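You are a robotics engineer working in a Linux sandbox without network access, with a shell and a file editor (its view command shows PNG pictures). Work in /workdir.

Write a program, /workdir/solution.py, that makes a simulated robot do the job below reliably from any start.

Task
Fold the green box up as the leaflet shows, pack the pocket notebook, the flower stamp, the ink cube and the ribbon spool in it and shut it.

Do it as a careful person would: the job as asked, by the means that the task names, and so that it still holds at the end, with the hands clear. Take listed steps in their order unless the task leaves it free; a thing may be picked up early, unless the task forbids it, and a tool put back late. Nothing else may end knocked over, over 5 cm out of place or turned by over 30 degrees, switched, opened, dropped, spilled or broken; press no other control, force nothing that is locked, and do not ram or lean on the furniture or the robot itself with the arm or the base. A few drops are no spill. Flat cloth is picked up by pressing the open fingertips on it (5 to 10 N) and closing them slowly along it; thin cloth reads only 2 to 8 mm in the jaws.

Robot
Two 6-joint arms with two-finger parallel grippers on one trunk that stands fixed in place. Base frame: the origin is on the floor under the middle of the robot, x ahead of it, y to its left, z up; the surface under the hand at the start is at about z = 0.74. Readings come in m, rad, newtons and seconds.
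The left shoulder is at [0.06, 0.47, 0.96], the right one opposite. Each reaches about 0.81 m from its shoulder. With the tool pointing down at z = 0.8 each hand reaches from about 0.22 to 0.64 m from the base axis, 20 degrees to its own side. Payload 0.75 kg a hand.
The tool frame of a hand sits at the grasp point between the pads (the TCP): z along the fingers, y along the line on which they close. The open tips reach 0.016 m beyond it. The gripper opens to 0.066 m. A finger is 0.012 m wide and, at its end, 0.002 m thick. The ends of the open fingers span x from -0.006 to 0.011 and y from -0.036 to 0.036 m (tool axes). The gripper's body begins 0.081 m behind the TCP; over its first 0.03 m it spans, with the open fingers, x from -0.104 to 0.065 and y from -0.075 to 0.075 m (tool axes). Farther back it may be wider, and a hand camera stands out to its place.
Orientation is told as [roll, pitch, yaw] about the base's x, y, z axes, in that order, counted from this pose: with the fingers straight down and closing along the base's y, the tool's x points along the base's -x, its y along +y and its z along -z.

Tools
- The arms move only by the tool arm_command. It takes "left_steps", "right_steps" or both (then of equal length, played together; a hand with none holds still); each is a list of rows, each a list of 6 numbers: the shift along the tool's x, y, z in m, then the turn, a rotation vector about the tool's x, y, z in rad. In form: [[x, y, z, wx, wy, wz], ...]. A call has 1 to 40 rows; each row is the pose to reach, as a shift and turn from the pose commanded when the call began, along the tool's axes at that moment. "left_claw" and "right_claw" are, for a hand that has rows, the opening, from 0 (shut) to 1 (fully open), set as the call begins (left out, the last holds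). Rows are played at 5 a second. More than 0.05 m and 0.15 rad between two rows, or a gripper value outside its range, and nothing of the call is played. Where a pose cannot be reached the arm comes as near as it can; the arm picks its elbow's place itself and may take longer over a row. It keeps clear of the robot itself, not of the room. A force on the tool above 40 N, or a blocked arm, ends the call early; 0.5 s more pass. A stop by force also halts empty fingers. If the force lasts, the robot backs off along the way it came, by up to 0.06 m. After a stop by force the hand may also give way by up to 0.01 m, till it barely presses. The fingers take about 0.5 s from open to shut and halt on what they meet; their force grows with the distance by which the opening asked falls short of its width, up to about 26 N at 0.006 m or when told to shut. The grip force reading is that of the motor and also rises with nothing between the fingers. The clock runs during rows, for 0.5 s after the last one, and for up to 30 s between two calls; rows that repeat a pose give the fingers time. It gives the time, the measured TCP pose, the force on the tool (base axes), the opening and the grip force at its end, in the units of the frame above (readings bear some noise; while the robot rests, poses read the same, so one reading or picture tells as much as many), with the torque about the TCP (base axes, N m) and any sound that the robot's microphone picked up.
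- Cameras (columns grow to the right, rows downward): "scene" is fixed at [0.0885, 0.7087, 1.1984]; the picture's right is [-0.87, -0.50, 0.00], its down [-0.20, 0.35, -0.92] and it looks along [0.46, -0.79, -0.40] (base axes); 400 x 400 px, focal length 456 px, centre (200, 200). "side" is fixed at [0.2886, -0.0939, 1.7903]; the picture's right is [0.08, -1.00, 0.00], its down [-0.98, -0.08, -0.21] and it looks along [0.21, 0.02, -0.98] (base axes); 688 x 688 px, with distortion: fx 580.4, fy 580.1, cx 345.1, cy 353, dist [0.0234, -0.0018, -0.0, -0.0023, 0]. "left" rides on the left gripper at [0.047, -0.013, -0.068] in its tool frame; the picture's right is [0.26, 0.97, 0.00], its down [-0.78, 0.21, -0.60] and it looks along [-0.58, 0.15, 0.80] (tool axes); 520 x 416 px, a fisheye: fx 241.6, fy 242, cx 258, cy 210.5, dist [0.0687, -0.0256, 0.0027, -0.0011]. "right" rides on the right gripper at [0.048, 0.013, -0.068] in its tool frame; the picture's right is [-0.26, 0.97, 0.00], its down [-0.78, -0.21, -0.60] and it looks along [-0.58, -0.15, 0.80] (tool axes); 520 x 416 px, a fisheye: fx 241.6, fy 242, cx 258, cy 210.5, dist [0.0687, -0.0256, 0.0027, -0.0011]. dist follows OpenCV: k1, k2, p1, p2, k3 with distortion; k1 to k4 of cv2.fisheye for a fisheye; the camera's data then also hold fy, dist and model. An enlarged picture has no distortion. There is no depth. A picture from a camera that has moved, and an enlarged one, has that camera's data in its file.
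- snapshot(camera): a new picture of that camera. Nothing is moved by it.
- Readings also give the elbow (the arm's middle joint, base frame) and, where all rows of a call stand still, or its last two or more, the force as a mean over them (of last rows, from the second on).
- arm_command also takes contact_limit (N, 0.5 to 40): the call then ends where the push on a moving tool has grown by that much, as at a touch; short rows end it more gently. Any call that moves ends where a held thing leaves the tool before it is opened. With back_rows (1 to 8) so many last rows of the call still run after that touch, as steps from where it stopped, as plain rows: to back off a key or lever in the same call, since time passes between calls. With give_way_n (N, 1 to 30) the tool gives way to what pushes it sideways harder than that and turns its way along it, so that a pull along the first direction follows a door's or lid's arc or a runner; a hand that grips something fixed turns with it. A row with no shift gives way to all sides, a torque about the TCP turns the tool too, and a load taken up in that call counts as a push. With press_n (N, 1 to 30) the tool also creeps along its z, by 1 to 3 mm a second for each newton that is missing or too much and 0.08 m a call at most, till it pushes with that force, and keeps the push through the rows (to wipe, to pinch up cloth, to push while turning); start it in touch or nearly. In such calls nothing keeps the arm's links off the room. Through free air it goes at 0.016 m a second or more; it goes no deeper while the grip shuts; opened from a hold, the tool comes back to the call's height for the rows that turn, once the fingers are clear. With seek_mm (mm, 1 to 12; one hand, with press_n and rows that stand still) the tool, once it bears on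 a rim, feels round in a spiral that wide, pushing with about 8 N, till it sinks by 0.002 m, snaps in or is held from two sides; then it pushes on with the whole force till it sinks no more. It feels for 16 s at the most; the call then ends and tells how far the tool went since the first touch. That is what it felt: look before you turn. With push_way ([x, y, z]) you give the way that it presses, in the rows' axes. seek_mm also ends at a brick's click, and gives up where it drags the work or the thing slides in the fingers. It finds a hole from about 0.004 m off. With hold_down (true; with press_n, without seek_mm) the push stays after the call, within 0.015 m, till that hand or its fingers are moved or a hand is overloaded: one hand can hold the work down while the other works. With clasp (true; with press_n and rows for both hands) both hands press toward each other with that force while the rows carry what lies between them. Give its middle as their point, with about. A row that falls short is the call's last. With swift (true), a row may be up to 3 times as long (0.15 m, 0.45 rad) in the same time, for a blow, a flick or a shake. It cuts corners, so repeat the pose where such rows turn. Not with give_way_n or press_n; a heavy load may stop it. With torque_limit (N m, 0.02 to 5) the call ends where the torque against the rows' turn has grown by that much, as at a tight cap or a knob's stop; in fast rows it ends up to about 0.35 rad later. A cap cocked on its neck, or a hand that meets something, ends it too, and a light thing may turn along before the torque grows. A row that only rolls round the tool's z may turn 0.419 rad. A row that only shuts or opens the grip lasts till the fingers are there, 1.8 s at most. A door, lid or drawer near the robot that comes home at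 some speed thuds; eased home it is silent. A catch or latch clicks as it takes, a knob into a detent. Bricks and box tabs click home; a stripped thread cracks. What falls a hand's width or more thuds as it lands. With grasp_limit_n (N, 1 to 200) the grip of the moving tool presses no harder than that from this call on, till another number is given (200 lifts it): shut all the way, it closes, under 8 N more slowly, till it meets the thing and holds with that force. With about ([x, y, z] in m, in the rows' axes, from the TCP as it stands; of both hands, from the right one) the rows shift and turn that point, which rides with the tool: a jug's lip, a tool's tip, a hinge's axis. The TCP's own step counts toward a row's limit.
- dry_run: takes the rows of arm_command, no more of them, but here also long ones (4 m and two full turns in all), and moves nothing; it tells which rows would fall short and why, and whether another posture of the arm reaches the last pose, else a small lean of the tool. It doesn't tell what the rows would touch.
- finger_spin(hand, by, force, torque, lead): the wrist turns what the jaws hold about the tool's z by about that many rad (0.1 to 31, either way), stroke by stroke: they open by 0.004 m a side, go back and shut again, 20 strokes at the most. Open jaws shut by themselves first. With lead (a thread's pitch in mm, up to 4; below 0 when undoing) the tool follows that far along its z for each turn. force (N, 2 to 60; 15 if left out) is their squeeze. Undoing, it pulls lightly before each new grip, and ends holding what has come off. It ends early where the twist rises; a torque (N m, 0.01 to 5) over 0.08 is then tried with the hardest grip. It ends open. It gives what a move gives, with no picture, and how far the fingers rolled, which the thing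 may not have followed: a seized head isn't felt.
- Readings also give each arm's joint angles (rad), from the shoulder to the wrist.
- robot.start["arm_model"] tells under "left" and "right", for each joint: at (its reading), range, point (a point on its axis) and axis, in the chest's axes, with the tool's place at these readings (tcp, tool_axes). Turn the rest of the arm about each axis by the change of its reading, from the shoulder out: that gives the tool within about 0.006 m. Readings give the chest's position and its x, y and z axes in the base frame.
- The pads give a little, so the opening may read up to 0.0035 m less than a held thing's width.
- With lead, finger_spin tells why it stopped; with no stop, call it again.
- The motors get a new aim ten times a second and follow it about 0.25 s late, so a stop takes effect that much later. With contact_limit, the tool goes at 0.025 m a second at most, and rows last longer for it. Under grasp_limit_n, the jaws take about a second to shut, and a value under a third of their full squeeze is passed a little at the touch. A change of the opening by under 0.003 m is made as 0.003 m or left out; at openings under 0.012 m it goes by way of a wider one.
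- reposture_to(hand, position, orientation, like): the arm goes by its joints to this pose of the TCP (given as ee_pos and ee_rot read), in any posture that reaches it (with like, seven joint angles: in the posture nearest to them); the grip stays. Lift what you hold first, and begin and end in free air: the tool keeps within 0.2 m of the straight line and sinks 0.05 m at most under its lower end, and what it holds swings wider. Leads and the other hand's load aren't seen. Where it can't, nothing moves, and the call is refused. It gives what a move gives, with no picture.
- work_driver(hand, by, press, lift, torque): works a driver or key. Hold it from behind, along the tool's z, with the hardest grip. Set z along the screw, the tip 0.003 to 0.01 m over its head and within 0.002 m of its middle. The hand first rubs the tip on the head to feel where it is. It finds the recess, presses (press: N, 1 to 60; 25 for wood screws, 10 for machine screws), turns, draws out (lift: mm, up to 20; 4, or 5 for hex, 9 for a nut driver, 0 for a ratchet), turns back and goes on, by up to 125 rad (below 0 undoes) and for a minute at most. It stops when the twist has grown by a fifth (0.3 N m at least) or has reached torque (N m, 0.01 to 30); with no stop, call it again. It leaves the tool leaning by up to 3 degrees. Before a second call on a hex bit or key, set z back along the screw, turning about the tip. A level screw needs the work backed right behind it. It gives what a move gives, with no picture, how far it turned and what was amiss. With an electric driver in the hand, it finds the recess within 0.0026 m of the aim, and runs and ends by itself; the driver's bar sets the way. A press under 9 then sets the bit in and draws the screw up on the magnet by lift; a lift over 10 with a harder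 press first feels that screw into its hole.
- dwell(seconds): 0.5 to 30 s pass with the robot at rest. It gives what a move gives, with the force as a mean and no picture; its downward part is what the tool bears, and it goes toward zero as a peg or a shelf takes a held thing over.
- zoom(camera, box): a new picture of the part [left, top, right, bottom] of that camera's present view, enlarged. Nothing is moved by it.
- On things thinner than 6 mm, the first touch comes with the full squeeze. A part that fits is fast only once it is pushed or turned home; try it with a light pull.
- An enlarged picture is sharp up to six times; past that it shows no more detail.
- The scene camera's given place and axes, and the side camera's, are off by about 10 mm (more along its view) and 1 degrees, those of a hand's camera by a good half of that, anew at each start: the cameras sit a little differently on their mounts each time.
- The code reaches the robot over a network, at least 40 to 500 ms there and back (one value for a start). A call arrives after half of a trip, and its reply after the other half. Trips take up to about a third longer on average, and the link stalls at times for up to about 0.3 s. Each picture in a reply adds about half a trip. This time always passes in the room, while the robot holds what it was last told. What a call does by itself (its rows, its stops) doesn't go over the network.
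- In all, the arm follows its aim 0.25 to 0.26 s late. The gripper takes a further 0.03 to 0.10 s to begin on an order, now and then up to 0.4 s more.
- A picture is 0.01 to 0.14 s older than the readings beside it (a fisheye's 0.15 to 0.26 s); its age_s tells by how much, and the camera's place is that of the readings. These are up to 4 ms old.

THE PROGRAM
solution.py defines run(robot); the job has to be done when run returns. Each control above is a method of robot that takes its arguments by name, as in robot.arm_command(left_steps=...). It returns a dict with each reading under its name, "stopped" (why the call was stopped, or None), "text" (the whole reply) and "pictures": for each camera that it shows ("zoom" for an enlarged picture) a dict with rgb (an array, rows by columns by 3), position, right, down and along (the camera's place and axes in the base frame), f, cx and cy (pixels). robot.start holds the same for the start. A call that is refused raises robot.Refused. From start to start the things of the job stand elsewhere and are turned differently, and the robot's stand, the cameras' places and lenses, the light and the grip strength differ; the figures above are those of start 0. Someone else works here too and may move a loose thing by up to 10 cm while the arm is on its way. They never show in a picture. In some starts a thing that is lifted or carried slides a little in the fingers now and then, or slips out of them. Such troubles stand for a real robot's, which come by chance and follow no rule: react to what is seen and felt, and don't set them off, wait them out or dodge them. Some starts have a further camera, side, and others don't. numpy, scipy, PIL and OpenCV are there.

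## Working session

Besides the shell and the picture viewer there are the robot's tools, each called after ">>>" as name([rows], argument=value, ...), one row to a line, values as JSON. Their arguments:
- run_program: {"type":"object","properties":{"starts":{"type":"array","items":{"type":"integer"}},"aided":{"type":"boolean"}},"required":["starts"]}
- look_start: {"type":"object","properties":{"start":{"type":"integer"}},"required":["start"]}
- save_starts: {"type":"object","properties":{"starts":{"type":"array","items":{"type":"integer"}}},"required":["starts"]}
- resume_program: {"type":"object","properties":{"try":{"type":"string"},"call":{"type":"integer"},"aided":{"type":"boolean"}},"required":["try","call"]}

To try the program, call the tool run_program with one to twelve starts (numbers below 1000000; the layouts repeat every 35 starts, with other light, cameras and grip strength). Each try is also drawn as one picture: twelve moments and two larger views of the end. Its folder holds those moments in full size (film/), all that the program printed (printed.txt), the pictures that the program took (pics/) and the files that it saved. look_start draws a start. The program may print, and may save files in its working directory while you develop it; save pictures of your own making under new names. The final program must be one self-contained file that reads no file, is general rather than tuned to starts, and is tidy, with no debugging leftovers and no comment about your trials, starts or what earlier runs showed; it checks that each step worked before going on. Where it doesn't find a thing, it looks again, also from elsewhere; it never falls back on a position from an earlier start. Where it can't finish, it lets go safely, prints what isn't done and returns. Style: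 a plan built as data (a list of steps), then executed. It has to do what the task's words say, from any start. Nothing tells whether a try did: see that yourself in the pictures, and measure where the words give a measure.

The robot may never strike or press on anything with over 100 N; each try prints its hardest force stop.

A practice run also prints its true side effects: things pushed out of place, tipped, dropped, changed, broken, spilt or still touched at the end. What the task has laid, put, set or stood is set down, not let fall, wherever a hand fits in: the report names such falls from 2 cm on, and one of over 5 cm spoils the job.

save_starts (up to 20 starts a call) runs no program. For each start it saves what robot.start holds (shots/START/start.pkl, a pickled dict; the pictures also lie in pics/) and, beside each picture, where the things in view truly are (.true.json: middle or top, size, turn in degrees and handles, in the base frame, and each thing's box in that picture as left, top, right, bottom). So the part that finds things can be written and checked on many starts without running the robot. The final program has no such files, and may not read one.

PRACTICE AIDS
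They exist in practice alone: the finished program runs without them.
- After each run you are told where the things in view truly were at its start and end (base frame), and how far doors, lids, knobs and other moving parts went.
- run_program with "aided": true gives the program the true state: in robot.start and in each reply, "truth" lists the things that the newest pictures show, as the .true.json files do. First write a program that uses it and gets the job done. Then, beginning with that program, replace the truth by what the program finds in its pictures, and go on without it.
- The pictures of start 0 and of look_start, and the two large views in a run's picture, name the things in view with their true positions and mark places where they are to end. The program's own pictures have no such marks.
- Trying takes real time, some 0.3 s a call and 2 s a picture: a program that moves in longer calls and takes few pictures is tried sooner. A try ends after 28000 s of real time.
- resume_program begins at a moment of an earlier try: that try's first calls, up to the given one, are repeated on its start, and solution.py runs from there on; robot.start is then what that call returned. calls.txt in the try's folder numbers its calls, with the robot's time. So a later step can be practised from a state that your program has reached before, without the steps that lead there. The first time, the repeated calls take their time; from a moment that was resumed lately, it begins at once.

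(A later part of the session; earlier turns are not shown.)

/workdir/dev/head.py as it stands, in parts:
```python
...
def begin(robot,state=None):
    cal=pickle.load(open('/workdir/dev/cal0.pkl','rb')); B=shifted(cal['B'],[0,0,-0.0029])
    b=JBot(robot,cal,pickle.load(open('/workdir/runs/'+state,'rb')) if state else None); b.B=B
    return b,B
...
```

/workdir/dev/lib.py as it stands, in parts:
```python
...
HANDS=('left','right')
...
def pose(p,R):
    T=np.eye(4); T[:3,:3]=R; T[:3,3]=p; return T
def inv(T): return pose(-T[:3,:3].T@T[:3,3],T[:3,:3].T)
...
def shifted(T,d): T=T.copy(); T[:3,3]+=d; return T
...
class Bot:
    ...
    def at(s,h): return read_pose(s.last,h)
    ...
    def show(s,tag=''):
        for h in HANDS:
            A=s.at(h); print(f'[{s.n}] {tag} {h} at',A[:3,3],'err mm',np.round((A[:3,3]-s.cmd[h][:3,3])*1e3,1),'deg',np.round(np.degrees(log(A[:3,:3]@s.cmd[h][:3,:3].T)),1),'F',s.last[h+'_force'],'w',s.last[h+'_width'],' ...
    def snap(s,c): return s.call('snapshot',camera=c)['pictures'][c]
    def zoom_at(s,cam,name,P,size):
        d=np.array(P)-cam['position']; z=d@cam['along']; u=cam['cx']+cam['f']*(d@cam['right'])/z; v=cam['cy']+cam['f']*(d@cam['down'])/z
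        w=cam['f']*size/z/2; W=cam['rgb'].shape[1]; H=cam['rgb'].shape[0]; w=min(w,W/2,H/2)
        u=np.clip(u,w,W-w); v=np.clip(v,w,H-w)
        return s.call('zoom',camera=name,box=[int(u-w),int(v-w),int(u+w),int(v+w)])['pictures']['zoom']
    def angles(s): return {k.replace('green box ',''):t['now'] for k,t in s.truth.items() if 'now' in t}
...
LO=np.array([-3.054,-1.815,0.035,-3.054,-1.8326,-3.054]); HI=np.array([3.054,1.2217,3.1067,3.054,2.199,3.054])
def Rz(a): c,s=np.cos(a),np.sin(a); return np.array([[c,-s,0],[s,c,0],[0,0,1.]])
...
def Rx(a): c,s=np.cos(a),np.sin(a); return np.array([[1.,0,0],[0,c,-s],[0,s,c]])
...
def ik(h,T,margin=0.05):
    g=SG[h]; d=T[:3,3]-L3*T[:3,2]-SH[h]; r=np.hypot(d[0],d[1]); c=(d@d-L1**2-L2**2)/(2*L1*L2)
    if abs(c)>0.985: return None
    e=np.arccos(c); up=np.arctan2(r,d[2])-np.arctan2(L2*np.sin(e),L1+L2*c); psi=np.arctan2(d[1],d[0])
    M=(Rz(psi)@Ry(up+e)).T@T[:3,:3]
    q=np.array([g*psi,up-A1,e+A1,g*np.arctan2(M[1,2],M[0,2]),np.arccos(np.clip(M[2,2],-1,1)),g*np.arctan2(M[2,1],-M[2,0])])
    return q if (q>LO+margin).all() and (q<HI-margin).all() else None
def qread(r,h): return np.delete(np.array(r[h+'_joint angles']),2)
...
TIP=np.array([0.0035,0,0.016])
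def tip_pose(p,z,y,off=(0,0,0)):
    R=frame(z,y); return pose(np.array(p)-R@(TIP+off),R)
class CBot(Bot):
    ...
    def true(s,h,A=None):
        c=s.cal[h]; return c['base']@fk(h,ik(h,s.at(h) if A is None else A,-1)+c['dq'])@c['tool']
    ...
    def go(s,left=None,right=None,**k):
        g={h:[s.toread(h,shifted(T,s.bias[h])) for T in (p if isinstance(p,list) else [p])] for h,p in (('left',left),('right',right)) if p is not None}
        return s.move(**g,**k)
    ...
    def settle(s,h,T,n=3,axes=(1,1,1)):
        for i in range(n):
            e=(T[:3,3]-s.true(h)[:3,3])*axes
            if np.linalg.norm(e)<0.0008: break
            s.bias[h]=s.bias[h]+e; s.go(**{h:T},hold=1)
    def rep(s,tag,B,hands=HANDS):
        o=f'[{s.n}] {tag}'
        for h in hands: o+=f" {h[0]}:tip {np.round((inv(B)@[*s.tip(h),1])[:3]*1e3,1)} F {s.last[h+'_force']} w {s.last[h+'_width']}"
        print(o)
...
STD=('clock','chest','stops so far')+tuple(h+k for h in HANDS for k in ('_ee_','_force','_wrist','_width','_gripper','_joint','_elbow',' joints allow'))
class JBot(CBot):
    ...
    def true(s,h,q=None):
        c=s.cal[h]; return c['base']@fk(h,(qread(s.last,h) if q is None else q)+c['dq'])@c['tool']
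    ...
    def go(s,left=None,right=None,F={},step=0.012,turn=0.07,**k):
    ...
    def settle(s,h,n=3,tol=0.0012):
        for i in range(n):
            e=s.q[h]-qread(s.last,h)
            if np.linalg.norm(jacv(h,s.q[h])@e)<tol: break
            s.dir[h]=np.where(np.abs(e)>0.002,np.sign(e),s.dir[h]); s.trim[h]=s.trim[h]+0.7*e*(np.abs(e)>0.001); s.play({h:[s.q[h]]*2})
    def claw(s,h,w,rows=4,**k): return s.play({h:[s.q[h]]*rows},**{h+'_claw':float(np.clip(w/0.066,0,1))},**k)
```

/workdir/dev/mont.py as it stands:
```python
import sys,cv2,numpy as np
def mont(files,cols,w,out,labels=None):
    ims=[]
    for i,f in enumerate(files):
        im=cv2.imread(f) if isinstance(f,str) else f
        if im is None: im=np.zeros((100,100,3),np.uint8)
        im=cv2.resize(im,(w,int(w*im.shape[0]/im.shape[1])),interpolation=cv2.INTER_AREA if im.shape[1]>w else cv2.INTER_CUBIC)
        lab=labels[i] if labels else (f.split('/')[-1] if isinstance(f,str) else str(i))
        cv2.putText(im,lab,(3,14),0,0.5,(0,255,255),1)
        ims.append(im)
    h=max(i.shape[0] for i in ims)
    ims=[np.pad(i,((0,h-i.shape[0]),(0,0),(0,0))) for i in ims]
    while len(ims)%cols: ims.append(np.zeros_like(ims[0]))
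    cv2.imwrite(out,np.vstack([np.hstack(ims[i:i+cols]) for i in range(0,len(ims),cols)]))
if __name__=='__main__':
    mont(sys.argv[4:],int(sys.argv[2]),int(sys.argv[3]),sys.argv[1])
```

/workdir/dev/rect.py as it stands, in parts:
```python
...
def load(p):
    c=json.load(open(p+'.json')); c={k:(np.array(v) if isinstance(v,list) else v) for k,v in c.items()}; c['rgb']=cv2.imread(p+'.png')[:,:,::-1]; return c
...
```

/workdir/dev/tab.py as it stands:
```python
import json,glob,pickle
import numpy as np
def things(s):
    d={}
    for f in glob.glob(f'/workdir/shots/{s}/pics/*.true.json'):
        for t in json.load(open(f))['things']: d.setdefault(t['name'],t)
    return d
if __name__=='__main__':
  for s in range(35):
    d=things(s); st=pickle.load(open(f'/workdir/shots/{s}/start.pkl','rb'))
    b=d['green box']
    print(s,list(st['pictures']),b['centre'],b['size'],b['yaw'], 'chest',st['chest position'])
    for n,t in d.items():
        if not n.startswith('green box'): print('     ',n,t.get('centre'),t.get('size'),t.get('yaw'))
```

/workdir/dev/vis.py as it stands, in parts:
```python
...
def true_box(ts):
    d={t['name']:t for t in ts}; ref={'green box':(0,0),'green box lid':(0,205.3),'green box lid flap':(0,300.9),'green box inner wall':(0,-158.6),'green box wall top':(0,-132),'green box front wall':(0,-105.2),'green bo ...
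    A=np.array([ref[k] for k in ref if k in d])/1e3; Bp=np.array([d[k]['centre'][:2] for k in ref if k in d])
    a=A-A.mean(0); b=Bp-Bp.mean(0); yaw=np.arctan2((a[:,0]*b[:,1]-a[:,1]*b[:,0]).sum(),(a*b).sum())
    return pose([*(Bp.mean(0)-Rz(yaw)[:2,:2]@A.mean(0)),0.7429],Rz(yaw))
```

```bash
cd /workdir; cat > dev/tab2.py <<'E'
import sys; sys.path.insert(0,'/workdir/dev')
from tab import things
from vis import *
for s in range(35):
    d=things(s); B=true_box(list(d.values())); yaw=np.degrees(np.arctan2(B[1,0],B[0,0]))
    o=f'{s:2d} box {B[0,3]:.3f} {B[1,3]:6.3f} yaw {yaw:6.1f} |'
    for n,t in d.items():
        if not n.startswith('green box'): o+=f" {n.split()[-1][:4]} {t['centre'][0]:.2f},{t['centre'][1]:.2f}"+(f" y{t['yaw']}" if 'leaf' in n else '')
    print(o)
E
python3 dev/tab2.py; python3 dev/mont.py dev/m.png 6 300 $(for s in 1 2 3 4 5 6 7 8 9 10 11 12 13 14 15 16 17 18; do echo shots/$s/pics/000_side.png; done)
```

```text
 0 box 0.487 -0.109 yaw   -0.8 | note 0.63,0.30 stam 0.43,0.28 cube 0.37,-0.44 spoo 0.56,-0.43
 1 box 0.408 -0.031 yaw   30.6 | note 0.57,0.26 stam 0.51,0.41 cube 0.26,-0.43 spoo 0.28,-0.31
 2 box 0.414 -0.011 yaw -152.9 | note 0.52,0.35 stam 0.31,0.42 cube 0.57,-0.36 spoo 0.34,-0.25
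 3 box 0.462 -0.072 yaw   11.6 | note 0.43,0.45 stam 0.41,0.31 cube 0.36,-0.30 spoo 0.52,-0.43
 4 box 0.376  0.078 yaw  -24.7 | note 0.37,0.53 stam 0.27,0.38 cube 0.44,-0.26 spoo 0.52,-0.40
 5 box 0.379 -0.008 yaw    0.3 | note 0.55,0.34 stam 0.40,0.36 cube 0.56,-0.30 spoo 0.67,-0.30
 6 box 0.373  0.016 yaw    7.1 | note 0.55,0.44 stam 0.57,0.28 cube 0.41,-0.25 spoo 0.28,-0.33
 7 box 0.462 -0.037 yaw   -3.6 | note 0.28,0.38 stam 0.30,0.28 cube 0.40,-0.50 spoo 0.44,-0.43
 8 box 0.386 -0.045 yaw   20.5 | note 0.44,0.30 stam 0.52,0.42 cube 0.50,-0.25 spoo 0.41,-0.45
 9 box 0.423 -0.082 yaw   28.5 | note 0.44,0.39 stam 0.48,0.26 cube 0.41,-0.34 spoo 0.32,-0.37
10 box 0.456  0.056 yaw  169.6 | note 0.28,0.15 stam 0.45,0.36 cube 0.60,-0.30 spoo 0.29,-0.30
11 box 0.361 -0.136 yaw    2.4 | note 0.47,0.22 stam 0.39,0.24 cube 0.45,-0.46 spoo 0.54,-0.39
12 box 0.324  0.016 yaw   27.4 | note 0.33,0.41 stam 0.43,0.27 cube 0.47,-0.25 spoo 0.35,-0.25
13 box 0.363  0.111 yaw   21.7 | note 0.61,0.39 stam 0.46,0.33 cube 0.47,-0.20 spoo 0.46,-0.36
14 box 0.312 -0.069 yaw -174.0 | note 0.44,0.24 stam 0.57,0.36 cube 0.45,-0.39 spoo 0.36,-0.46
15 box 0.481  0.023 yaw  -14.7 | note 0.45,0.42 stam 0.37,0.27 cube 0.45,-0.38 spoo 0.61,-0.30
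16 box 0.422 -0.018 yaw  -30.0 | note 0.36,0.28 stam 0.52,0.36 cube 0.47,-0.47 spoo 0.37,-0.32
17 box 0.366  0.009 yaw -156.1 | note 0.38,0.29 stam 0.28,0.30 cube 0.56,-0.36 spoo 0.33,-0.45
18 box 0.416 -0.033 yaw -162.0 | note 0.67,0.28 stam 0.36,0.26 cube 0.28,-0.28 spoo 0.66,-0.44
19 box 0.286 -0.124 yaw    2.3 | note 0.33,0.37 stam 0.43,0.23 cube 0.52,-0.31 spoo 0.42,-0.37
20 box 0.462 -0.135 yaw    8.6 | note 0.45,0.28 stam 0.53,0.38 cube 0.51,-0.42 spoo 0.69,-0.49
21 box 0.364 -0.060 yaw  -16.8 | note 0.43,0.34 stam 0.43,0.46 cube 0.42,-0.31 spoo 0.58,-0.39
22 box 0.337 -0.133 yaw   29.1 | note 0.37,0.32 stam 0.29,0.20 cube 0.26,-0.35 spoo 0.43,-0.37
23 box 0.460  0.202 yaw  166.2 | note 0.34,0.55 stam 0.26,0.33 cube 0.34,-0.35 spoo 0.34,-0.23
24 box 0.284  0.220 yaw -158.4 | note 0.27,0.48 stam 0.38,0.46 cube 0.28,-0.14 spoo 0.37,-0.24
25 box 0.421  0.032 yaw   17.4 | note 0.58,0.40 stam 0.57,0.23 cube 0.60,-0.47 spoo 0.44,-0.34
26 box 0.435  0.084 yaw  -25.0 | note 0.30,0.48 stam 0.44,0.46 cube 0.43,-0.28 spoo 0.36,-0.24
27 box 0.402 -0.125 yaw  -18.9 | note 0.30,0.14 stam 0.36,0.32 cube 0.40,-0.39 spoo 0.48,-0.40
28 box 0.443 -0.070 yaw   -9.3 | note 0.25,0.38 stam 0.23,0.24 cube 0.23,-0.43 spoo 0.32,-0.37
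29 box 0.406 -0.152 yaw   39.1 | note 0.47,0.16 stam 0.40,0.36 cube 0.32,-0.35 spoo 0.40,-0.41
30 box 0.400 -0.056 yaw   42.3 | note 0.30,0.38 stam 0.47,0.30 cube 0.54,-0.38 spoo 0.44,-0.31
31 box 0.421 -0.150 yaw    8.4 | note 0.44,0.25 stam 0.52,0.35 cube 0.33,-0.44 spoo 0.44,-0.40
32 box 0.410  0.154 yaw  -10.8 | note 0.60,0.55 stam 0.69,0.30 cube 0.43,-0.32 spoo 0.43,-0.14
33 box 0.436 -0.004 yaw   24.8 | note 0.53,0.31 stam 0.42,0.42 cube 0.33,-0.41 spoo 0.39,-0.30
34 box 0.331  0.099 yaw -138.1 | note 0.29,0.37 stam 0.42,0.33 cube 0.29,-0.33 spoo 0.56,-0.21 leaf 0.65,0.17 y-76.0
```

View /workdir/dev/m.png

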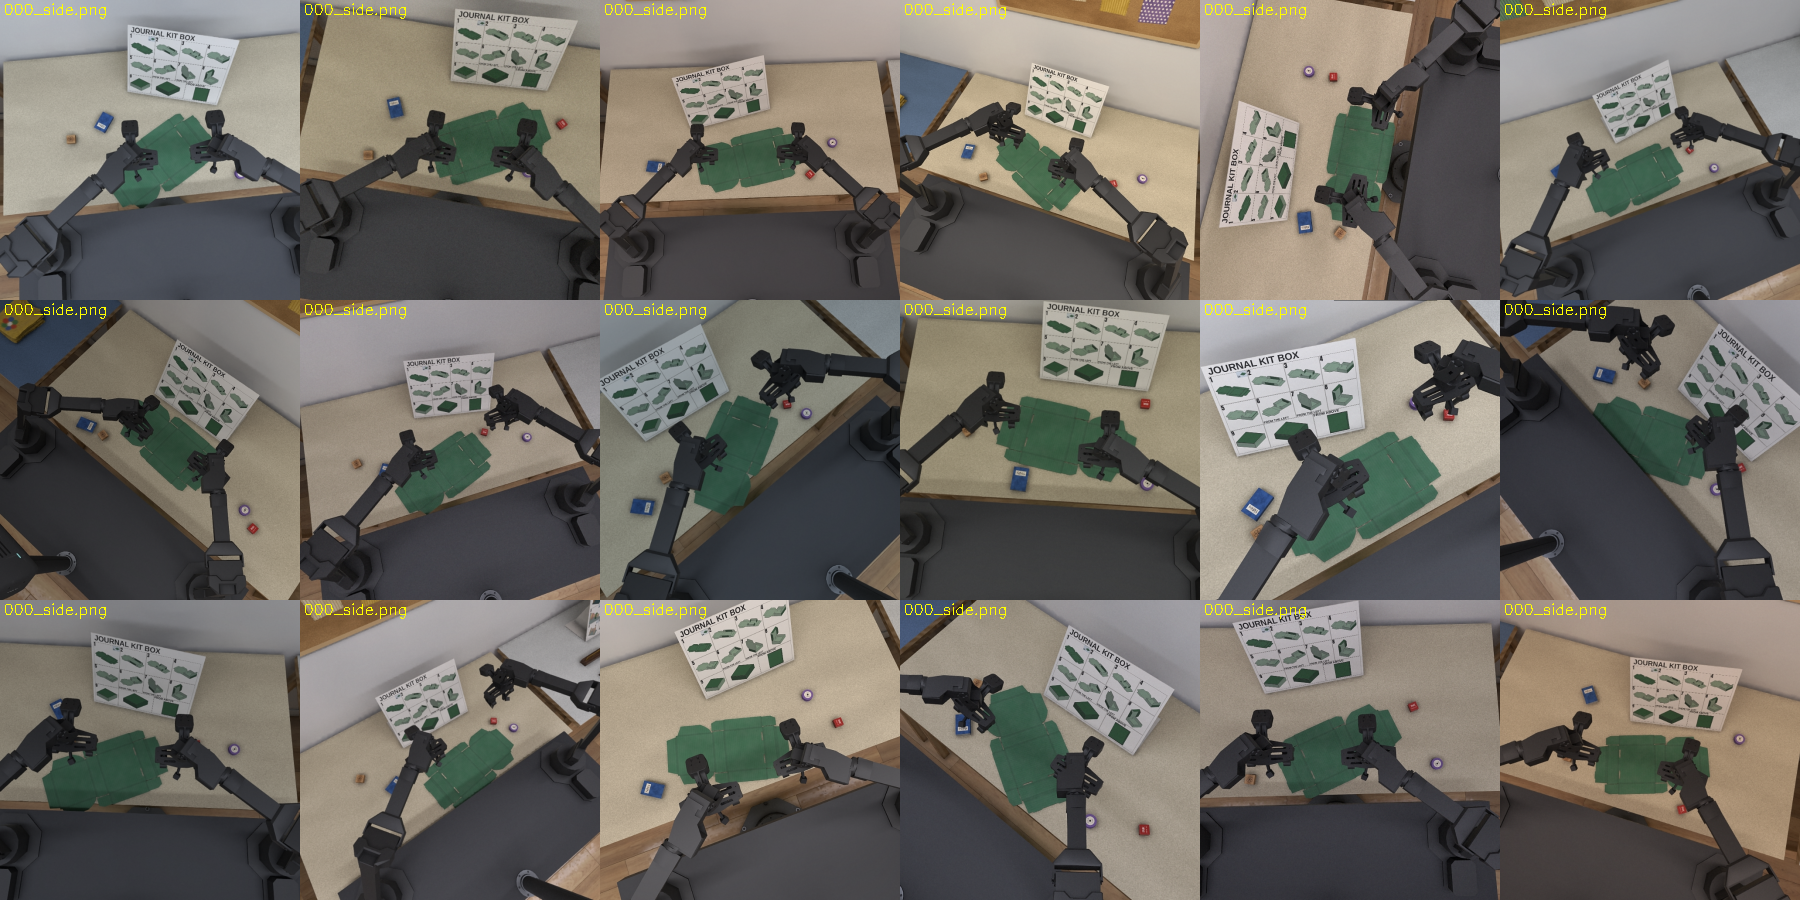

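```bash
cd /workdir; cat > dev/exp.py <<'E'
from lib import *
import copy,os
PANELS={'left side':(None,(-86.5,0),(-1,0)),'right side':(None,(86.5,0),(1,0)),
 'left front ear':('left side',(-110.8,-78.3),(0,-1)),'right front ear':('right side',(110.8,-78.3),(0,-1)),
 'left back ear':('left side',(-110.8,78.3),(0,1)),'right back ear':('right side',(110.8,78.3),(0,1)),
 'front wall':(None,(0,-81.6),(0,-1)),'wall top':('front wall',(0,-128.6),(0,-1)),'inner wall':('wall top',(0,-135.2),(0,-1)),
 'back wall':(None,(0,81.6),(0,1)),'lid':('back wall',(0,128.6),(0,1)),'left lid wing':('lid',(-82.1,205),(-1,0)),'right lid wing':('lid',(82.1,205),(1,0)),'lid flap':('lid',(0,281.7),(0,1))}
rad=np.radians
def flat(n):
    _,p,u=PANELS[n]; u=np.array([*u,0.]); return pose([p[0]/1e3,p[1]/1e3,0],np.stack([np.cross(u,[0,0,1]),u,[0,0,1]],1))
def turn(a): return pose([0,0,0],Rx(rad(a)))
class Box:
    def __init__(s,B): s.B=B; s.a={n:0. for n in PANELS}
    def carry(s,n): return s.B if n is None else s.hinge(n)@turn(s.a[n])@inv(flat(n))
    def hinge(s,n): return s.carry(PANELS[n][0])@flat(n)
def tool(H,p,z,y,off=(0,0,0)): return H@tip_pose(np.array(p,float)/1e3,z,y,np.array(off,float)/1e3)
FLIP=pose([2*TIP[0],0,0],Rz(np.pi))
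class X(JBot):
    def __init__(s,robot,resume=None):
        cal=pickle.load(open('/workdir/dev/cal0.pkl','rb')); super().__init__(robot,cal); s.box=Box(shifted(cal['B'],[0,0,-0.0015])); s.states={}
        if resume:
            S=pickle.load(open(f'/workdir/runs/{resume[0]:03d}_start0/states.pkl','rb')); k=max(n for n in S if n<=resume[1]); s.__dict__.update(S[k]); s.n=resume[1]; s.states={n:v for n,v in S.items() if n<=k}
        s.cams=pickle.load(open('/workdir/shots/0/start.pkl','rb'))['pictures']
    def keep(s):
        s.states[s.n]=copy.deepcopy({k:getattr(s,k) for k in ('q','dir','trim','F','cmd','box')}); pickle.dump(s.states,open('states.pkl','wb'))
    def call(s,name,**k):
        r=Bot.call(s,name,**k)
        ex=[l for l in r['text'].split('\n') if not l.startswith(STD) and 'mean force' not in l]
        if ex and name not in('zoom','snapshot'): print('  TEXT',s.n,ex)
        return r
    def play(s,*a,**k):
        r=super().play(*a,**k)
        if r['stopped'] or 'out of reach' in r['text']:
            for h in a[0]: s.cmd[h]=s.at(h); s.q[h]=qread(s.last,h); s.F[h]=np.zeros(3)
        s.keep(); return r
    def sync(s,*a): super().sync(*a); s.keep()
    def see(s,tag='',cam='scene',size=0.5,P=None):
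        s.truth={}
        for c in ([cam] if isinstance(cam,str) else cam): s.zoom_at(s.cams[c],c,s.box.B[:3,3]+[0,0.03,0.03] if P is None else P,size)
        ang=s.angles(); s.box.a.update(ang); b=s.truth.get('green box',{})
        A=[];W=[]
        if b: A.append([0,0,0.]); W.append(b['centre'])
        for n in ang:
            t=s.truth['green box '+n]; p=PANELS[n][0]
            while p is not None and p in ang: p=PANELS[p][0]
            if p is None and n not in('left front ear','right front ear','left back ear','right back ear','left lid wing','right lid wing'):
                A.append((inv(s.box.B)@s.box.hinge(n))[:3,3]); W.append(t['pivot'])
        if len(A)>2:
            A=np.array(A)[:,:2]; W=np.array(W)[:,:2]; a=A-A.mean(0); w=W-W.mean(0); yaw=np.arctan2((a[:,0]*w[:,1]-a[:,1]*w[:,0]).sum(),(a*w).sum())
            s.box.B=pose([*(W.mean(0)-Rz(yaw)[:2,:2]@A.mean(0)),0.7414],Rz(yaw))
        print(f'   [{s.n}] {tag}',b.get('centre'),round(np.degrees(np.arctan2(s.box.B[1,0],s.box.B[0,0])),1),'tilt',b.get('tilt'),{''.join(w[0] for w in k.split()) if k!='lid' else k:v for k,v in ang.items() if abs(v)>0.9}); s.keep()
    def margin(s,h,Ts):
        c=s.cal[h]; m=9; prev=None
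        for T in Ts:
            q=ik(h,inv(c['base'])@T@inv(c['tool']),-9)
            if q is None: return -9
            q=q-c['dq']; m=min(m,(q-LO).min(),(HI-q).min(),q[4]*1.5)
            if prev is not None and np.abs(q-prev).max()>2.5: return -8
            prev=q
        return m
    def flip(s,h,Ts):
        m=[s.margin(h,[T@F for T in Ts]) for F in (np.eye(4),FLIP)]; print('   margins',h,np.round(m,2))
        return np.eye(4) if m[0]>=m[1] else FLIP
    def where(s,tag,H,hands=HANDS): s.rep(tag,H,hands)
    def lift(s,h,d=0.09,**k): return s.go(**{h:shifted(s.true(h,s.q[h]),[0,0,d])},F={h:[0,0,0]},step=0.025,**k)
E
cat > solution.py <<'E'
import sys
sys.path.insert(0,'/workdir/dev')
from exp import *
def run(robot):
    b=X(robot); h='right'; b.see(); H=b.box.hinge('left side'); print(H)
    def P(th,w,d=8,z=1.5,s=-45): return tool(H,[s,-d,z+th*.04],Rx(rad(th))@[0,0.0,-1],Rx(rad(th))@[0,-1,0],(0,w/2,0))
    print(b.margin(h,[P(t,50) for t in (0,20,40,50)]))
    b.sync(h,P(-3,60,z=60)); b.go(right=P(-3,60,z=6),right_claw=60/66); b.settle(h)
    b.go(right=P(-3,60),F={h:[0,0,-12]},hold=2); b.claw(h,0,4,grasp_limit_n=14); w=b.last['right_width']*1e3
    b.go(right=[P(t,w) for t in (10,20,30,40)],turn=0.1); b.rep('roll',H,[h]); b.see(); w=b.last['right_width']*1e3
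    b.call('dwell',seconds=20); b.see()
    b.go(right=P(40,w+14,3,3),right_claw=(w+14)/66,F={h:[0,0,-5]},hold=2); b.see('open')
    b.call('dwell',seconds=10); b.see()
    b.lift(h); b.see()
E
```

```text
(no output)
```

>>> run_program(starts=[0], aided=true)

```text
start 0: the program ran to its end; ended at 51 s after 18 calls; force stops 0; side effects: none; picture: runs/016_start0/film.png
truly, at the start (base frame, m): green box middle [0.487, -0.109, 0.741], turned -1.0 degrees; pocket notebook middle [0.627, 0.297, 0.748], turned -35.0 degrees; green box inside top [0.487, -0.107, 0.743], turned -1.0 degrees; flower stamp middle [0.43, 0.277, 0.75], turned 10.0 degrees; ink cube middle [0.37, -0.438, 0.75], turned -88.0 degrees; ribbon spool middle [0.558, -0.429, 0.749], turned -169.0 degrees; green box left front ear middle [0.376, -0.215, 0.741], turned to -0.0 degrees (shut 90.0, open 0.0); green box left side middle [0.377, -0.108, 0.741], turned to 0.0 degrees (shut 90.0, open 0.0); green box front wall middle [0.486, -0.214, 0.741], turned to -0.0 degrees (shut 90.0, open 0.0); green box wall top middle [0.486, -0.241, 0.741], turned to -0.0 degrees (shut 90.0, open 0.0); green box inner wall middle [0.485, -0.268, 0.741], turned to 0.0 degrees (shut 90.0, open 0.0); green box left lid wing middle [0.39, 0.101, 0.741], turned to 0.0 degrees (shut 90.0, open 0.0); green box left back ear middle [0.379, -0.003, 0.741], turned to 0.0 degrees (shut 90.0, open 0.0); green box back wall middle [0.489, -0.004, 0.741], turned to -0.0 degrees (shut 90.0, open 0.0); green box right front ear middle [0.596, -0.218, 0.741], turned to -0.0 degrees (shut 90.0, open 0.0); green box lid middle [0.49, 0.096, 0.741], turned to 0.0 degrees (shut 90.0, open 0.0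)
truly, at the end (base frame, m): green box middle [0.487, -0.109, 0.741], turned -1.0 degrees; pocket notebook middle [0.627, 0.297, 0.748], turned -35.0 degrees; green box inside top [0.487, -0.107, 0.743], turned -1.0 degrees; flower stamp middle [0.43, 0.277, 0.75], turned 10.0 degrees; ink cube middle [0.37, -0.438, 0.75], turned -88.0 degrees; ribbon spool middle [0.558, -0.429, 0.749], turned -169.0 degrees; green box left side middle [0.377, -0.107, 0.745], turned to 8.0 degrees (shut 90.0, open 0.0); green box left front ear middle [0.376, -0.214, 0.745], turned to 0.0 degrees (shut 90.0, open 0.0); green box front wall middle [0.486, -0.214, 0.742], turned to 0.1 degrees (shut 90.0, open 0.0); green box wall top middle [0.485, -0.241, 0.742], turned to -0.0 degrees (shut 90.0, open 0.0); green box inner wall middle [0.485, -0.267, 0.742], turned to -0.0 degrees (shut 90.0, open 0.0); green box left back ear middle [0.379, -0.002, 0.745], turned to 0.0 degrees (shut 90.0, open 0.0); green box back wall middle [0.489, -0.003, 0.742], turned to 0.0 degrees (shut 90.0, open 0.0); green box right side middle [0.598, -0.111, 0.742], turned to 0.0 degrees (shut 90.0, open 0.0); green box right front ear middle [0.595, -0.218, 0.742], turned to -0.0 degrees (shut 90.0, open 0.0); green box right back ear middle [0.599, -0.006, 0.742], turned to 0.0 degrees (shut 90.0, open 0.0)
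truly, parts that move: green box left front ear turns from 90 (shut) to 0 (open) degrees: -0 at the start, -0 to -0 on the way, 0 at the end; green box left side turns from 90 (shut) to 0 (open) degrees: 0 at the start, 0 to 8 on the way, 8 at the end; green box front wall turns from 90 (shut) to 0 (open) degrees: -0 at the start, -0 to 0.1 on the way, 0.1 at the end; green box wall top turns from 90 (shut) to 0 (open) degrees: -0 at the start, -0 to -0 on the way, -0 at the end; green box inner wall turns from 90 (shut) to 0 (open) degrees: 0 at the start, 0 to 0 on the way, -0 at the end; green box left lid wing turns from 90 (shut) to 0 (open) degrees: 0 at the start, 0 to 0 on the way, 0 at the end; green box left back ear turns from 90 (shut) to 0 (open) degrees: 0 at the start, 0 to 0 on the way, 0 at the end; green box back wall turns from 90 (shut) to 0 (open) degrees: -0 at the start, -0 to -0 on the way, 0 at the end
   [1]  [0.487, -0.109, 0.741] -0.7 tilt 0 {}
[[ 0.0116 -0.9999  0.      0.4008]
 [ 0.9999  0.0116  0.     -0.1083]
 [ 0.      0.      1.      0.7414]
 [ 0.      0.      0.      1.    ]]
-0.04030719685763917
[9] roll r:tip [-51.2  15.2   9.8] F [-10.8, -6.7, 4.3] w 0.0232
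   [10]  [0.484, -0.111, 0.741] -1.3 tilt 0 {'ls': 8.0}
   [12]  [0.483, -0.111, 0.741] -1.3 tilt 0 {'ls': 8.0}
   [14] open [0.486, -0.11, 0.741] -1.1 tilt 0 {'ls': 8.0}
   [16]  [0.487, -0.109, 0.741] -1.0 tilt 0 {'ls': 8.0}
   [18]  [0.487, -0.109, 0.741] -1.0 tilt 0 {'ls': 8.0}
```

```bash
cd /workdir; cat >> dev/exp.py <<'E'
def grip(H,s,at,roll,lean,w=0,flip=0):
    """inner finger's low tip corner at (s,*at) in the hinge frame"""
    R=Rx(rad(roll))@Ry(rad(lean)); z=R@[0,0,-1]; y=R@[0,-1,0]; T=tip_pose(np.array([s,*at])/1e3,z,y,(0,w/2e3,0))
    T=shifted(T,-R@[np.sign(lean)*0.0048,0,0])
    return H@T@(FLIP if flip else np.eye(4))
def raise_panel(b,h,name,s,lean,flip,L=47,S=10,press=18,passes=(25,42),over=45,see=None):
    see=see or b.see
    for top in passes:
        H=b.box.hinge(name); a=rad(b.box.a[name]); w=L*np.cos(a)+6+6
        P=lambda th,w,z=1.5,d=6:grip(H,s,(-d,z+th*.04),th,lean,w,flip)
        r0=-np.degrees(3/w)
        b.go(**{h:P(r0,w,7),h+'_claw':w/66},F={h:[0,0,0]}); b.settle(h)
        b.go(**{h:P(r0,w)},F={h:[0,0,-press]},hold=2); b.claw(h,0,4,grasp_limit_n=S); w=b.last[h+'_width']*1e3; b.rep('pinch',H,[h])
        b.go(**{h:[P(t,w) for t in np.linspace(r0,top,5)[1:]]},turn=0.1); b.rep('roll',H,[h]); see()
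        b.go(**{h:P(top,w+8,3),h+'_claw':(w+8)/66},F={h:[0,0,0]},hold=1); see('open')
    H=b.box.hinge(name); a=rad(b.box.a[name]); w0=L*np.cos(a); hb=L*np.sin(a)
    b.go(**{h:grip(H,s,(-2,1.5),-3,lean,w0+8,flip),h+'_claw':(w0+8)/66}); b.rep('ready',H,[h])
    path=[grip(H,s,(L*np.cos(t)-hb/np.tan(t)/2,L*np.sin(t)-hb+3),0,lean,0,flip) for t in np.linspace(a,np.pi/2,7)]
    b.go(**{h:path,h+'_claw':0},grasp_limit_n=200,hold=2); b.rep('clamp',H,[h]); see()
    return L-hb
def overfold(b,h,name,s,lean,flip,r,a0,a1,P=3):
    H=b.box.hinge(name)
    b.go(**{h:[grip(H,s,(r*np.cos(rad(t)),r*np.sin(rad(t))),t-90,lean,0,flip) for t in np.linspace(a0,a1,6)]},F={h:[0,0,-P]},hold=1); b.rep('over',H,[h])
E
cat > solution.py <<'E'
import sys
sys.path.insert(0,'/workdir/dev')
from exp import *
def run(robot):
    b=X(robot); h='right'; b.see(); n='left side'; H=b.box.hinge(n)
    for s in (-50,-20):
      for lean in (-20,0,20):
        print(s,lean,[round(b.margin(h,[grip(H,s,(-6,1.5),t,lean,w,f) for t,w in ((-3,50),(20,50),(42,50),(50,0))]),2) for f in (0,1)])
    s,lean=-30,-15; f=int(b.margin(h,[grip(H,s,(-6,1.5),t,lean,50,1) for t in (0,20,45)])>b.margin(h,[grip(H,s,(-6,1.5),t,lean,50,0) for t in (0,20,45)]))
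    b.sync(h,grip(H,s,(-6,60),-3,lean,60,f))
    r=raise_panel(b,h,n,s,lean,f)
    overfold(b,h,n,s,lean,f,r,90,130); b.see()
    overfold(b,h,n,s,lean,f,r,130,85,0); b.claw(h,0.03); b.see('free')
    b.claw(h,0); overfold(b,h,n,s,lean,f,r,85,130); b.see(); b.call('dwell',seconds=20)
    overfold(b,h,n,s,lean,f,r,130,85,0); b.claw(h,0.03); b.see('free')
    b.lift(h); b.see()
E
```

```text
(no output)
```

>>> run_program(starts=[0], aided=true)

```text
start 0: the program ran to its end; ended at 80 s after 37 calls; force stops 0; side effects: none; picture: runs/017_start0/film.png
truly, at the start (base frame, m): green box middle [0.487, -0.109, 0.741], turned -1.0 degrees; pocket notebook middle [0.627, 0.297, 0.748], turned -35.0 degrees; green box inside top [0.487, -0.107, 0.743], turned -1.0 degrees; flower stamp middle [0.43, 0.277, 0.75], turned 10.0 degrees; ink cube middle [0.37, -0.438, 0.75], turned -88.0 degrees; ribbon spool middle [0.558, -0.429, 0.749], turned -169.0 degrees; green box left front ear middle [0.376, -0.215, 0.741], turned to -0.0 degrees (shut 90.0, open 0.0); green box left side middle [0.377, -0.108, 0.741], turned to 0.0 degrees (shut 90.0, open 0.0); green box front wall middle [0.486, -0.214, 0.741], turned to -0.0 degrees (shut 90.0, open 0.0); green box wall top middle [0.486, -0.241, 0.741], turned to -0.0 degrees (shut 90.0, open 0.0); green box inner wall middle [0.485, -0.268, 0.741], turned to 0.0 degrees (shut 90.0, open 0.0); green box left lid wing middle [0.39, 0.101, 0.741], turned to 0.0 degrees (shut 90.0, open 0.0); green box left back ear middle [0.379, -0.003, 0.741], turned to 0.0 degrees (shut 90.0, open 0.0); green box back wall middle [0.489, -0.004, 0.741], turned to -0.0 degrees (shut 90.0, open 0.0);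 green box right front ear middle [0.596, -0.218, 0.741], turned to -0.0 degrees (shut 90.0, open 0.0); green box lid middle [0.49, 0.096, 0.741], turned to 0.0 degrees (shut 90.0, open 0.0)
truly, at the end (base frame, m): green box middle [0.49, -0.1, 0.742], turned -2.0 degrees; pocket notebook middle [0.627, 0.297, 0.748], turned -35.0 degrees; green box inside top [0.49, -0.099, 0.743], turned -2.0 degrees; flower stamp middle [0.43, 0.277, 0.75], turned 10.0 degrees; ink cube middle [0.37, -0.438, 0.75], turned -88.0 degrees; ribbon spool middle [0.558, -0.429, 0.749], turned -169.0 degrees; green box left side middle [0.399, -0.097, 0.765], turned to 77.3 degrees (shut 90.0, open 0.0); green box left front ear middle [0.395, -0.205, 0.764], turned to -0.2 degrees (shut 90.0, open 0.0); green box front wall middle [0.487, -0.206, 0.742], turned to 0.3 degrees (shut 90.0, open 0.0); green box left back ear middle [0.402, 0.007, 0.764], turned to 0.0 degrees (shut 90.0, open 0.0); green box wall top middle [0.486, -0.233, 0.742], turned to -0.0 degrees (shut 90.0, open 0.0); green box inner wall middle [0.485, -0.259, 0.742], turned to -0.0 degrees (shut 90.0, open 0.0); green box back wall middle [0.494, 0.005, 0.742], turned to -0.2 degrees (shut 90.0, open 0.0); green box right side middle [0.601, -0.104, 0.742], turned to 0.9 degrees (shut 90.0, open 0.0); green box right front ear middle [0.597, -0.212, 0.742], turned to 0.4 degrees (shut 90.0, open 0.0); green box left lid wing middle [0.398, 0.111, 0.742], turned to 0.1 degrees (shut 90.0, open 0.0)
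truly, parts that move: green box left front ear turns from 90 (shut) to 0 (open) degrees: -0 at the start, -0.2 to 0.1 on the way, -0.2 at the end; green box left side turns from 90 (shut) to 0 (open) degrees: 0 at the start, 0 to 130.1 on the way, 77.3 at the end; green box front wall turns from 90 (shut) to 0 (open) degrees: -0 at the start, -0 to 0.6 on the way, 0.3 at the end; green box wall top turns from 90 (shut) to 0 (open) degrees: -0 at the start, -0 to -0 on the way, -0 at the end; green box inner wall turns from 90 (shut) to 0 (open) degrees: 0 at the start, 0 to 0 on the way, -0 at the end; green box left lid wing turns from 90 (shut) to 0 (open) degrees: 0 at the start, 0 to 0.2 on the way, 0.1 at the end; green box left back ear turns from 90 (shut) to 0 (open) degrees: 0 at the start, 0 to 0 on the way, 0 at the end; green box back wall turns from 90 (shut) to 0 (open) degrees: -0 at the start, -0.6 to 0.7 on the way, -0.2 at the end
   [1]  [0.487, -0.109, 0.741] -0.7 tilt 0 {}
-50 -20 [np.float64(0.06), np.float64(0.05)]
-50 0 [-9, -9]
-50 20 [-9, -9]
-20 -20 [np.float64(0.0), np.float64(-0.02)]
-20 0 [-9, -9]
-20 20 [-9, -9]
[8] pinch r:tip [-28.7  24.6   0.7] F [-3.3, -4.0, 25.3] w 0.0476
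[9] roll r:tip [-28.3  20.5  12.7] F [-14.1, -8.5, 25.8] w 0.0464
   [10]  [0.486, -0.109, 0.741] -0.8 tilt 0 {'ls': 29.7}
   [12] open [0.488, -0.107, 0.741] -1.0 tilt 0 {'ls': 9.2}
[16] pinch r:tip [-28.   25.6   0.4] F [-4.5, -5.2, 31.2] w 0.0516
[17] roll r:tip [-27.8  18.2  17.7] F [-12.7, -7.3, 25.6] w 0.0444
   [18]  [0.485, -0.106, 0.741] -1.3 tilt 0 {'ls': 56.2}
   [20] open [0.49, -0.104, 0.741] -1.3 tilt 0 {'ls': 24.3}
[21] ready r:tip [-25.7  23.6   1.8] F [7.8, 5.9, -6.5] w 0.0516
[22] clamp r:tip [-24.2   1.   32.9] F [-8.6, -5.2, 1.9] w 0.002
   [23]  [0.49, -0.103, 0.745] -1.3 tilt 2 {'ls': 86.8}
[24] over r:tip [-25.7 -17.3  20.4] F [-13.6, -6.9, 5.3] w 0.002
   [25]  [0.49, -0.102, 0.741] -1.4 tilt 0 {'ls': 129.0}
[26] over r:tip [-25.8   3.3  28.4] F [7.7, 6.3, -5.2] w 0.0018
   [28] free [0.49, -0.102, 0.742] -1.5 tilt 0 {'ls': 67.1}
[30] over r:tip [-25.5 -18.5  23.1] F [-12.9, -7.7, 7.1] w 0.0018
   [31]  [0.489, -0.101, 0.741] -1.6 tilt 0 {'ls': 129.6}
[33] over r:tip [-25.6   2.   30.1] F [7.8, 7.0, -0.1] w 0.0018
   [35] free [0.49, -0.1, 0.742] -1.9 tilt 0 {'ls': 77.3}
   [37]  [0.49, -0.1, 0.742] -1.9 tilt 0 {'ls': 77.3}
```

```bash
cd /workdir; cat > solution.py <<'E'
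import sys
sys.path.insert(0,'/workdir/dev')
from exp import *
def run(robot):
    b=X(robot,(17,25)); h='right'; n='left side'; H=b.box.hinge(n)
    s,lean=-30,-15; f=int(b.margin(h,[grip(H,s,(-6,1.5),t,lean,50,1) for t in (0,20,45)])>b.margin(h,[grip(H,s,(-6,1.5),t,lean,50,0) for t in (0,20,45)]))
    r=28
    for wait in (0,0,0,5,10,30,60,120):
        if wait==0 and b.n==25: pass
        else:
            overfold(b,h,n,s,lean,f,r,80,130); b.see()
        for i in range(int(np.ceil(wait/30))): b.call('dwell',seconds=min(30,wait))
        overfold(b,h,n,s,lean,f,r,130,70,0); b.claw(h,0.05); b.see(f'free after {wait}'); b.claw(h,0)
E
```

```text
(no output)
```

>>> resume_program(try="017_start0", call=25, aided=true)

```text
start 0: the program ran to its end; ended at 364 s after 55 calls; force stops 0; side effects: kit box left side is still touched; picture: runs/018_start0/film.png
truly, at the start (base frame, m): green box middle [0.487, -0.109, 0.741], turned -1.0 degrees; pocket notebook middle [0.627, 0.297, 0.748], turned -35.0 degrees; green box inside top [0.487, -0.107, 0.743], turned -1.0 degrees; flower stamp middle [0.43, 0.277, 0.75], turned 10.0 degrees; ink cube middle [0.37, -0.438, 0.75], turned -88.0 degrees; ribbon spool middle [0.558, -0.429, 0.749], turned -169.0 degrees; green box left front ear middle [0.376, -0.215, 0.741], turned to -0.0 degrees (shut 90.0, open 0.0); green box left side middle [0.377, -0.108, 0.741], turned to 0.0 degrees (shut 90.0, open 0.0); green box front wall middle [0.486, -0.214, 0.741], turned to -0.0 degrees (shut 90.0, open 0.0); green box wall top middle [0.486, -0.241, 0.741], turned to -0.0 degrees (shut 90.0, open 0.0); green box inner wall middle [0.485, -0.268, 0.741], turned to 0.0 degrees (shut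 90.0, open 0.0); green box left lid wing middle [0.39, 0.101, 0.741], turned to 0.0 degrees (shut 90.0, open 0.0); green box left back ear middle [0.379, -0.003, 0.741], turned to 0.0 degrees (shut 90.0, open 0.0); green box back wall middle [0.489, -0.004, 0.741], turned to -0.0 degrees (shut 90.0, open 0.0); green box right front ear middle [0.596, -0.218, 0.741], turned to -0.0 degrees (shut 90.0, open 0.0); green box lid middle [0.49, 0.096, 0.741], turned to 0.0 degrees (shut 90.0, open 0.0)
truly, at the end (base frame, m): green box middle [0.499, -0.084, 0.742], turned -1.0 degrees; pocket notebook middle [0.627, 0.297, 0.748], turned -35.0 degrees; green box inside top [0.499, -0.083, 0.743], turned -1.0 degrees; flower stamp middle [0.43, 0.277, 0.75], turned 10.0 degrees; ink cube middle [0.37, -0.438, 0.75], turned -88.0 degrees; ribbon spool middle [0.558, -0.429, 0.749], turned -169.0 degrees; green box left side middle [0.404, -0.082, 0.764], turned to 69.4 degrees (shut 90.0, open 0.0); green box left front ear middle [0.402, -0.19, 0.763], turned to -0.3 degrees (shut 90.0, open 0.0); green box front wall middle [0.497, -0.19, 0.742], turned to 0.3 degrees (shut 90.0, open 0.0); green box left back ear middle [0.406, 0.022, 0.763], turned to 0.0 degrees (shut 90.0, open 0.0); green box wall top middle [0.497, -0.216, 0.742], turned to -0.1 degrees (shut 90.0, open 0.0); green box inner wall middle [0.496, -0.243, 0.742], turned to -0.0 degrees (shut 90.0, open 0.0); green box back wall middle [0.501, 0.021, 0.741], turned to 0.0 degrees (shut 90.0, open 0.0); green box right side middle [0.609, -0.086, 0.742], turned to 0.6 degrees (shut 90.0, open 0.0); green box right front ear middle [0.607, -0.194, 0.742], turned to 0.4 degrees (shut 90.0, open 0.0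); green box left lid wing middle [0.403, 0.126, 0.742], turned to 0.1 degrees (shut 90.0, open 0.0)
truly, parts that move: green box left front ear turns from 90 (shut) to 0 (open) degrees: -0 at the start, -0.4 to 0.1 on the way, -0.3 at the end; green box left side turns from 90 (shut) to 0 (open) degrees: 0 at the start, 0 to 130.6 on the way, 69.4 at the end; green box front wall turns from 90 (shut) to 0 (open) degrees: -0 at the start, -0 to 0.7 on the way, 0.3 at the end; green box wall top turns from 90 (shut) to 0 (open) degrees: -0 at the start, -0.1 to -0 on the way, -0.1 at the end; green box inner wall turns from 90 (shut) to 0 (open) degrees: 0 at the start, 0 to 0 on the way, -0 at the end; green box left lid wing turns from 90 (shut) to 0 (open) degrees: 0 at the start, 0 to 0.2 on the way, 0.1 at the end; green box left back ear turns from 90 (shut) to 0 (open) degrees: 0 at the start, 0 to 0 on the way, 0 at the end; green box back wall turns from 90 (shut) to 0 (open) degrees: -0 at the start, -0.8 to 0.7 on the way, 0 at the end
[26] over r:tip [-26.2  10.3  27. ] F [6.5, 5.4, -4.9] w 0.0018
   [28] free after 0 [0.489, -0.102, 0.742] -1.4 tilt 0 {'ls': 67.0}
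[30] over r:tip [-25.5 -19.   22.5] F [-13.4, -6.6, 6.9] w 0.0018
   [31]  [0.489, -0.101, 0.741] -1.0 tilt 0 {'ls': 129.6}
[32] over r:tip [-25.7   9.6  28.3] F [5.7, 6.1, -5.0] w 0.0018
   [34] free after 0 [0.49, -0.1, 0.742] -1.4 tilt 0 {'ls': 69.9}
[36] over r:tip [-25.8 -19.5  23.1] F [-12.7, -6.6, 6.9] w 0.0018
   [37]  [0.491, -0.099, 0.741] -1.1 tilt 0 {'ls': 129.6}
[38] over r:tip [-25.8   9.6  27.8] F [5.6, 6.2, -3.6] w 0.0018
   [40] free after 0 [0.491, -0.098, 0.742] -1.1 tilt 0 {'ls': 70.1}
[42] over r:tip [-25.7 -19.5  23.5] F [-11.6, -5.9, 7.4] w 0.0018
   [43]  [0.491, -0.097, 0.741] -1.0 tilt 0 {'ls': 129.5}
[45] over r:tip [-24.4  10.3  29. ] F [5.7, 6.5, -2.9] w 0.0018
   [47] free after 5 [0.492, -0.097, 0.742] -1.3 tilt 0 {'ls': 70.2}
[49] over r:tip [-25.5 -20.   23.7] F [-12.1, -7.2, 8.9] w 0.002
   [50]  [0.492, -0.095, 0.741] -0.7 tilt 0 {'ls': 129.5}
[52] over r:tip [-25.6   9.6  29.2] F [6.1, 6.3, -2.8] w 0.002
   [54] free after 10 [0.493, -0.093, 0.742] -0.8 tilt 0 {'ls': 69.9}
[56] over r:tip [-25.7 -21.   24.4] F [-11.6, -6.3, 7.7] w 0.0018
   [57]  [0.493, -0.092, 0.741] -0.5 tilt 0 {'ls': 129.7}
[59] over r:tip [-24.2  10.   29.4] F [6.8, 6.0, -2.5] w 0.0018
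   [61] free after 30 [0.495, -0.09, 0.742] -0.7 tilt 0 {'ls': 69.8}
[63] over r:tip [-25.4 -20.7  24.6] F [-11.8, -5.9, 7.6] w 0.0018
   [64]  [0.495, -0.088, 0.741] -0.5 tilt 0 {'ls': 129.5}
[67] over r:tip [-24.3   9.1  30.4] F [5.6, 6.8, -4.0] w 0.0018
   [69] free after 60 [0.497, -0.087, 0.742] -0.9 tilt 0 {'ls': 69.9}
[71] over r:tip [-25.  -20.7  24.6] F [-11.5, -6.4, 9.0] w 0.002
   [72]  [0.498, -0.085, 0.741] -0.6 tilt 0 {'ls': 129.4}
[77] over r:tip [-24.6   9.4  30.5] F [4.7, 5.1, -1.5] w 0.0018
   [79] free after 120 [0.5, -0.084, 0.742] -1.2 tilt 0 {'ls': 69.8}
```

```bash
cd /workdir; grep -v "over r" runs/018_start0/printed.txt | cut -c1-200
```

```text
   [28] free after 0 [0.489, -0.102, 0.742] -1.4 tilt 0 {'ls': 67.0}
   [31]  [0.489, -0.101, 0.741] -1.0 tilt 0 {'ls': 129.6}
   [34] free after 0 [0.49, -0.1, 0.742] -1.4 tilt 0 {'ls': 69.9}
   [37]  [0.491, -0.099, 0.741] -1.1 tilt 0 {'ls': 129.6}
   [40] free after 0 [0.491, -0.098, 0.742] -1.1 tilt 0 {'ls': 70.1}
   [43]  [0.491, -0.097, 0.741] -1.0 tilt 0 {'ls': 129.5}
   [47] free after 5 [0.492, -0.097, 0.742] -1.3 tilt 0 {'ls': 70.2}
   [50]  [0.492, -0.095, 0.741] -0.7 tilt 0 {'ls': 129.5}
   [54] free after 10 [0.493, -0.093, 0.742] -0.8 tilt 0 {'ls': 69.9}
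   [57]  [0.493, -0.092, 0.741] -0.5 tilt 0 {'ls': 129.7}
   [61] free after 30 [0.495, -0.09, 0.742] -0.7 tilt 0 {'ls': 69.8}
   [64]  [0.495, -0.088, 0.741] -0.5 tilt 0 {'ls': 129.5}
   [69] free after 60 [0.497, -0.087, 0.742] -0.9 tilt 0 {'ls': 69.9}
   [72]  [0.498, -0.085, 0.741] -0.6 tilt 0 {'ls': 129.4}
   [79] free after 120 [0.5, -0.084, 0.742] -1.2 tilt 0 {'ls': 69.8}
```

```bash
cd /workdir; cat > solution.py <<'E'
import sys
sys.path.insert(0,'/workdir/dev')
from exp import *
def run(robot):
    b=X(robot,(17,25)); h='right'; n='left side'; H=b.box.hinge(n)
    s,lean=-30,-15; f=int(b.margin(h,[grip(H,s,(-6,1.5),t,lean,50,1) for t in (0,20,45)])>b.margin(h,[grip(H,s,(-6,1.5),t,lean,50,0) for t in (0,20,45)]))
    r=28; b.rep=lambda *a:None
    for wait in (0,0,0,0,3,10,30,60):
        if b.n!=25: overfold(b,h,n,s,lean,f,r,95,130); b.see()
        for i in range(int(np.ceil(wait/30))): b.call('dwell',seconds=min(30,wait))
        overfold(b,h,n,s,lean,f,r,130,95,0); b.claw(h,0.066); b.see(f'free after {wait}'); b.claw(h,0)
E
```

```text
(no output)
```

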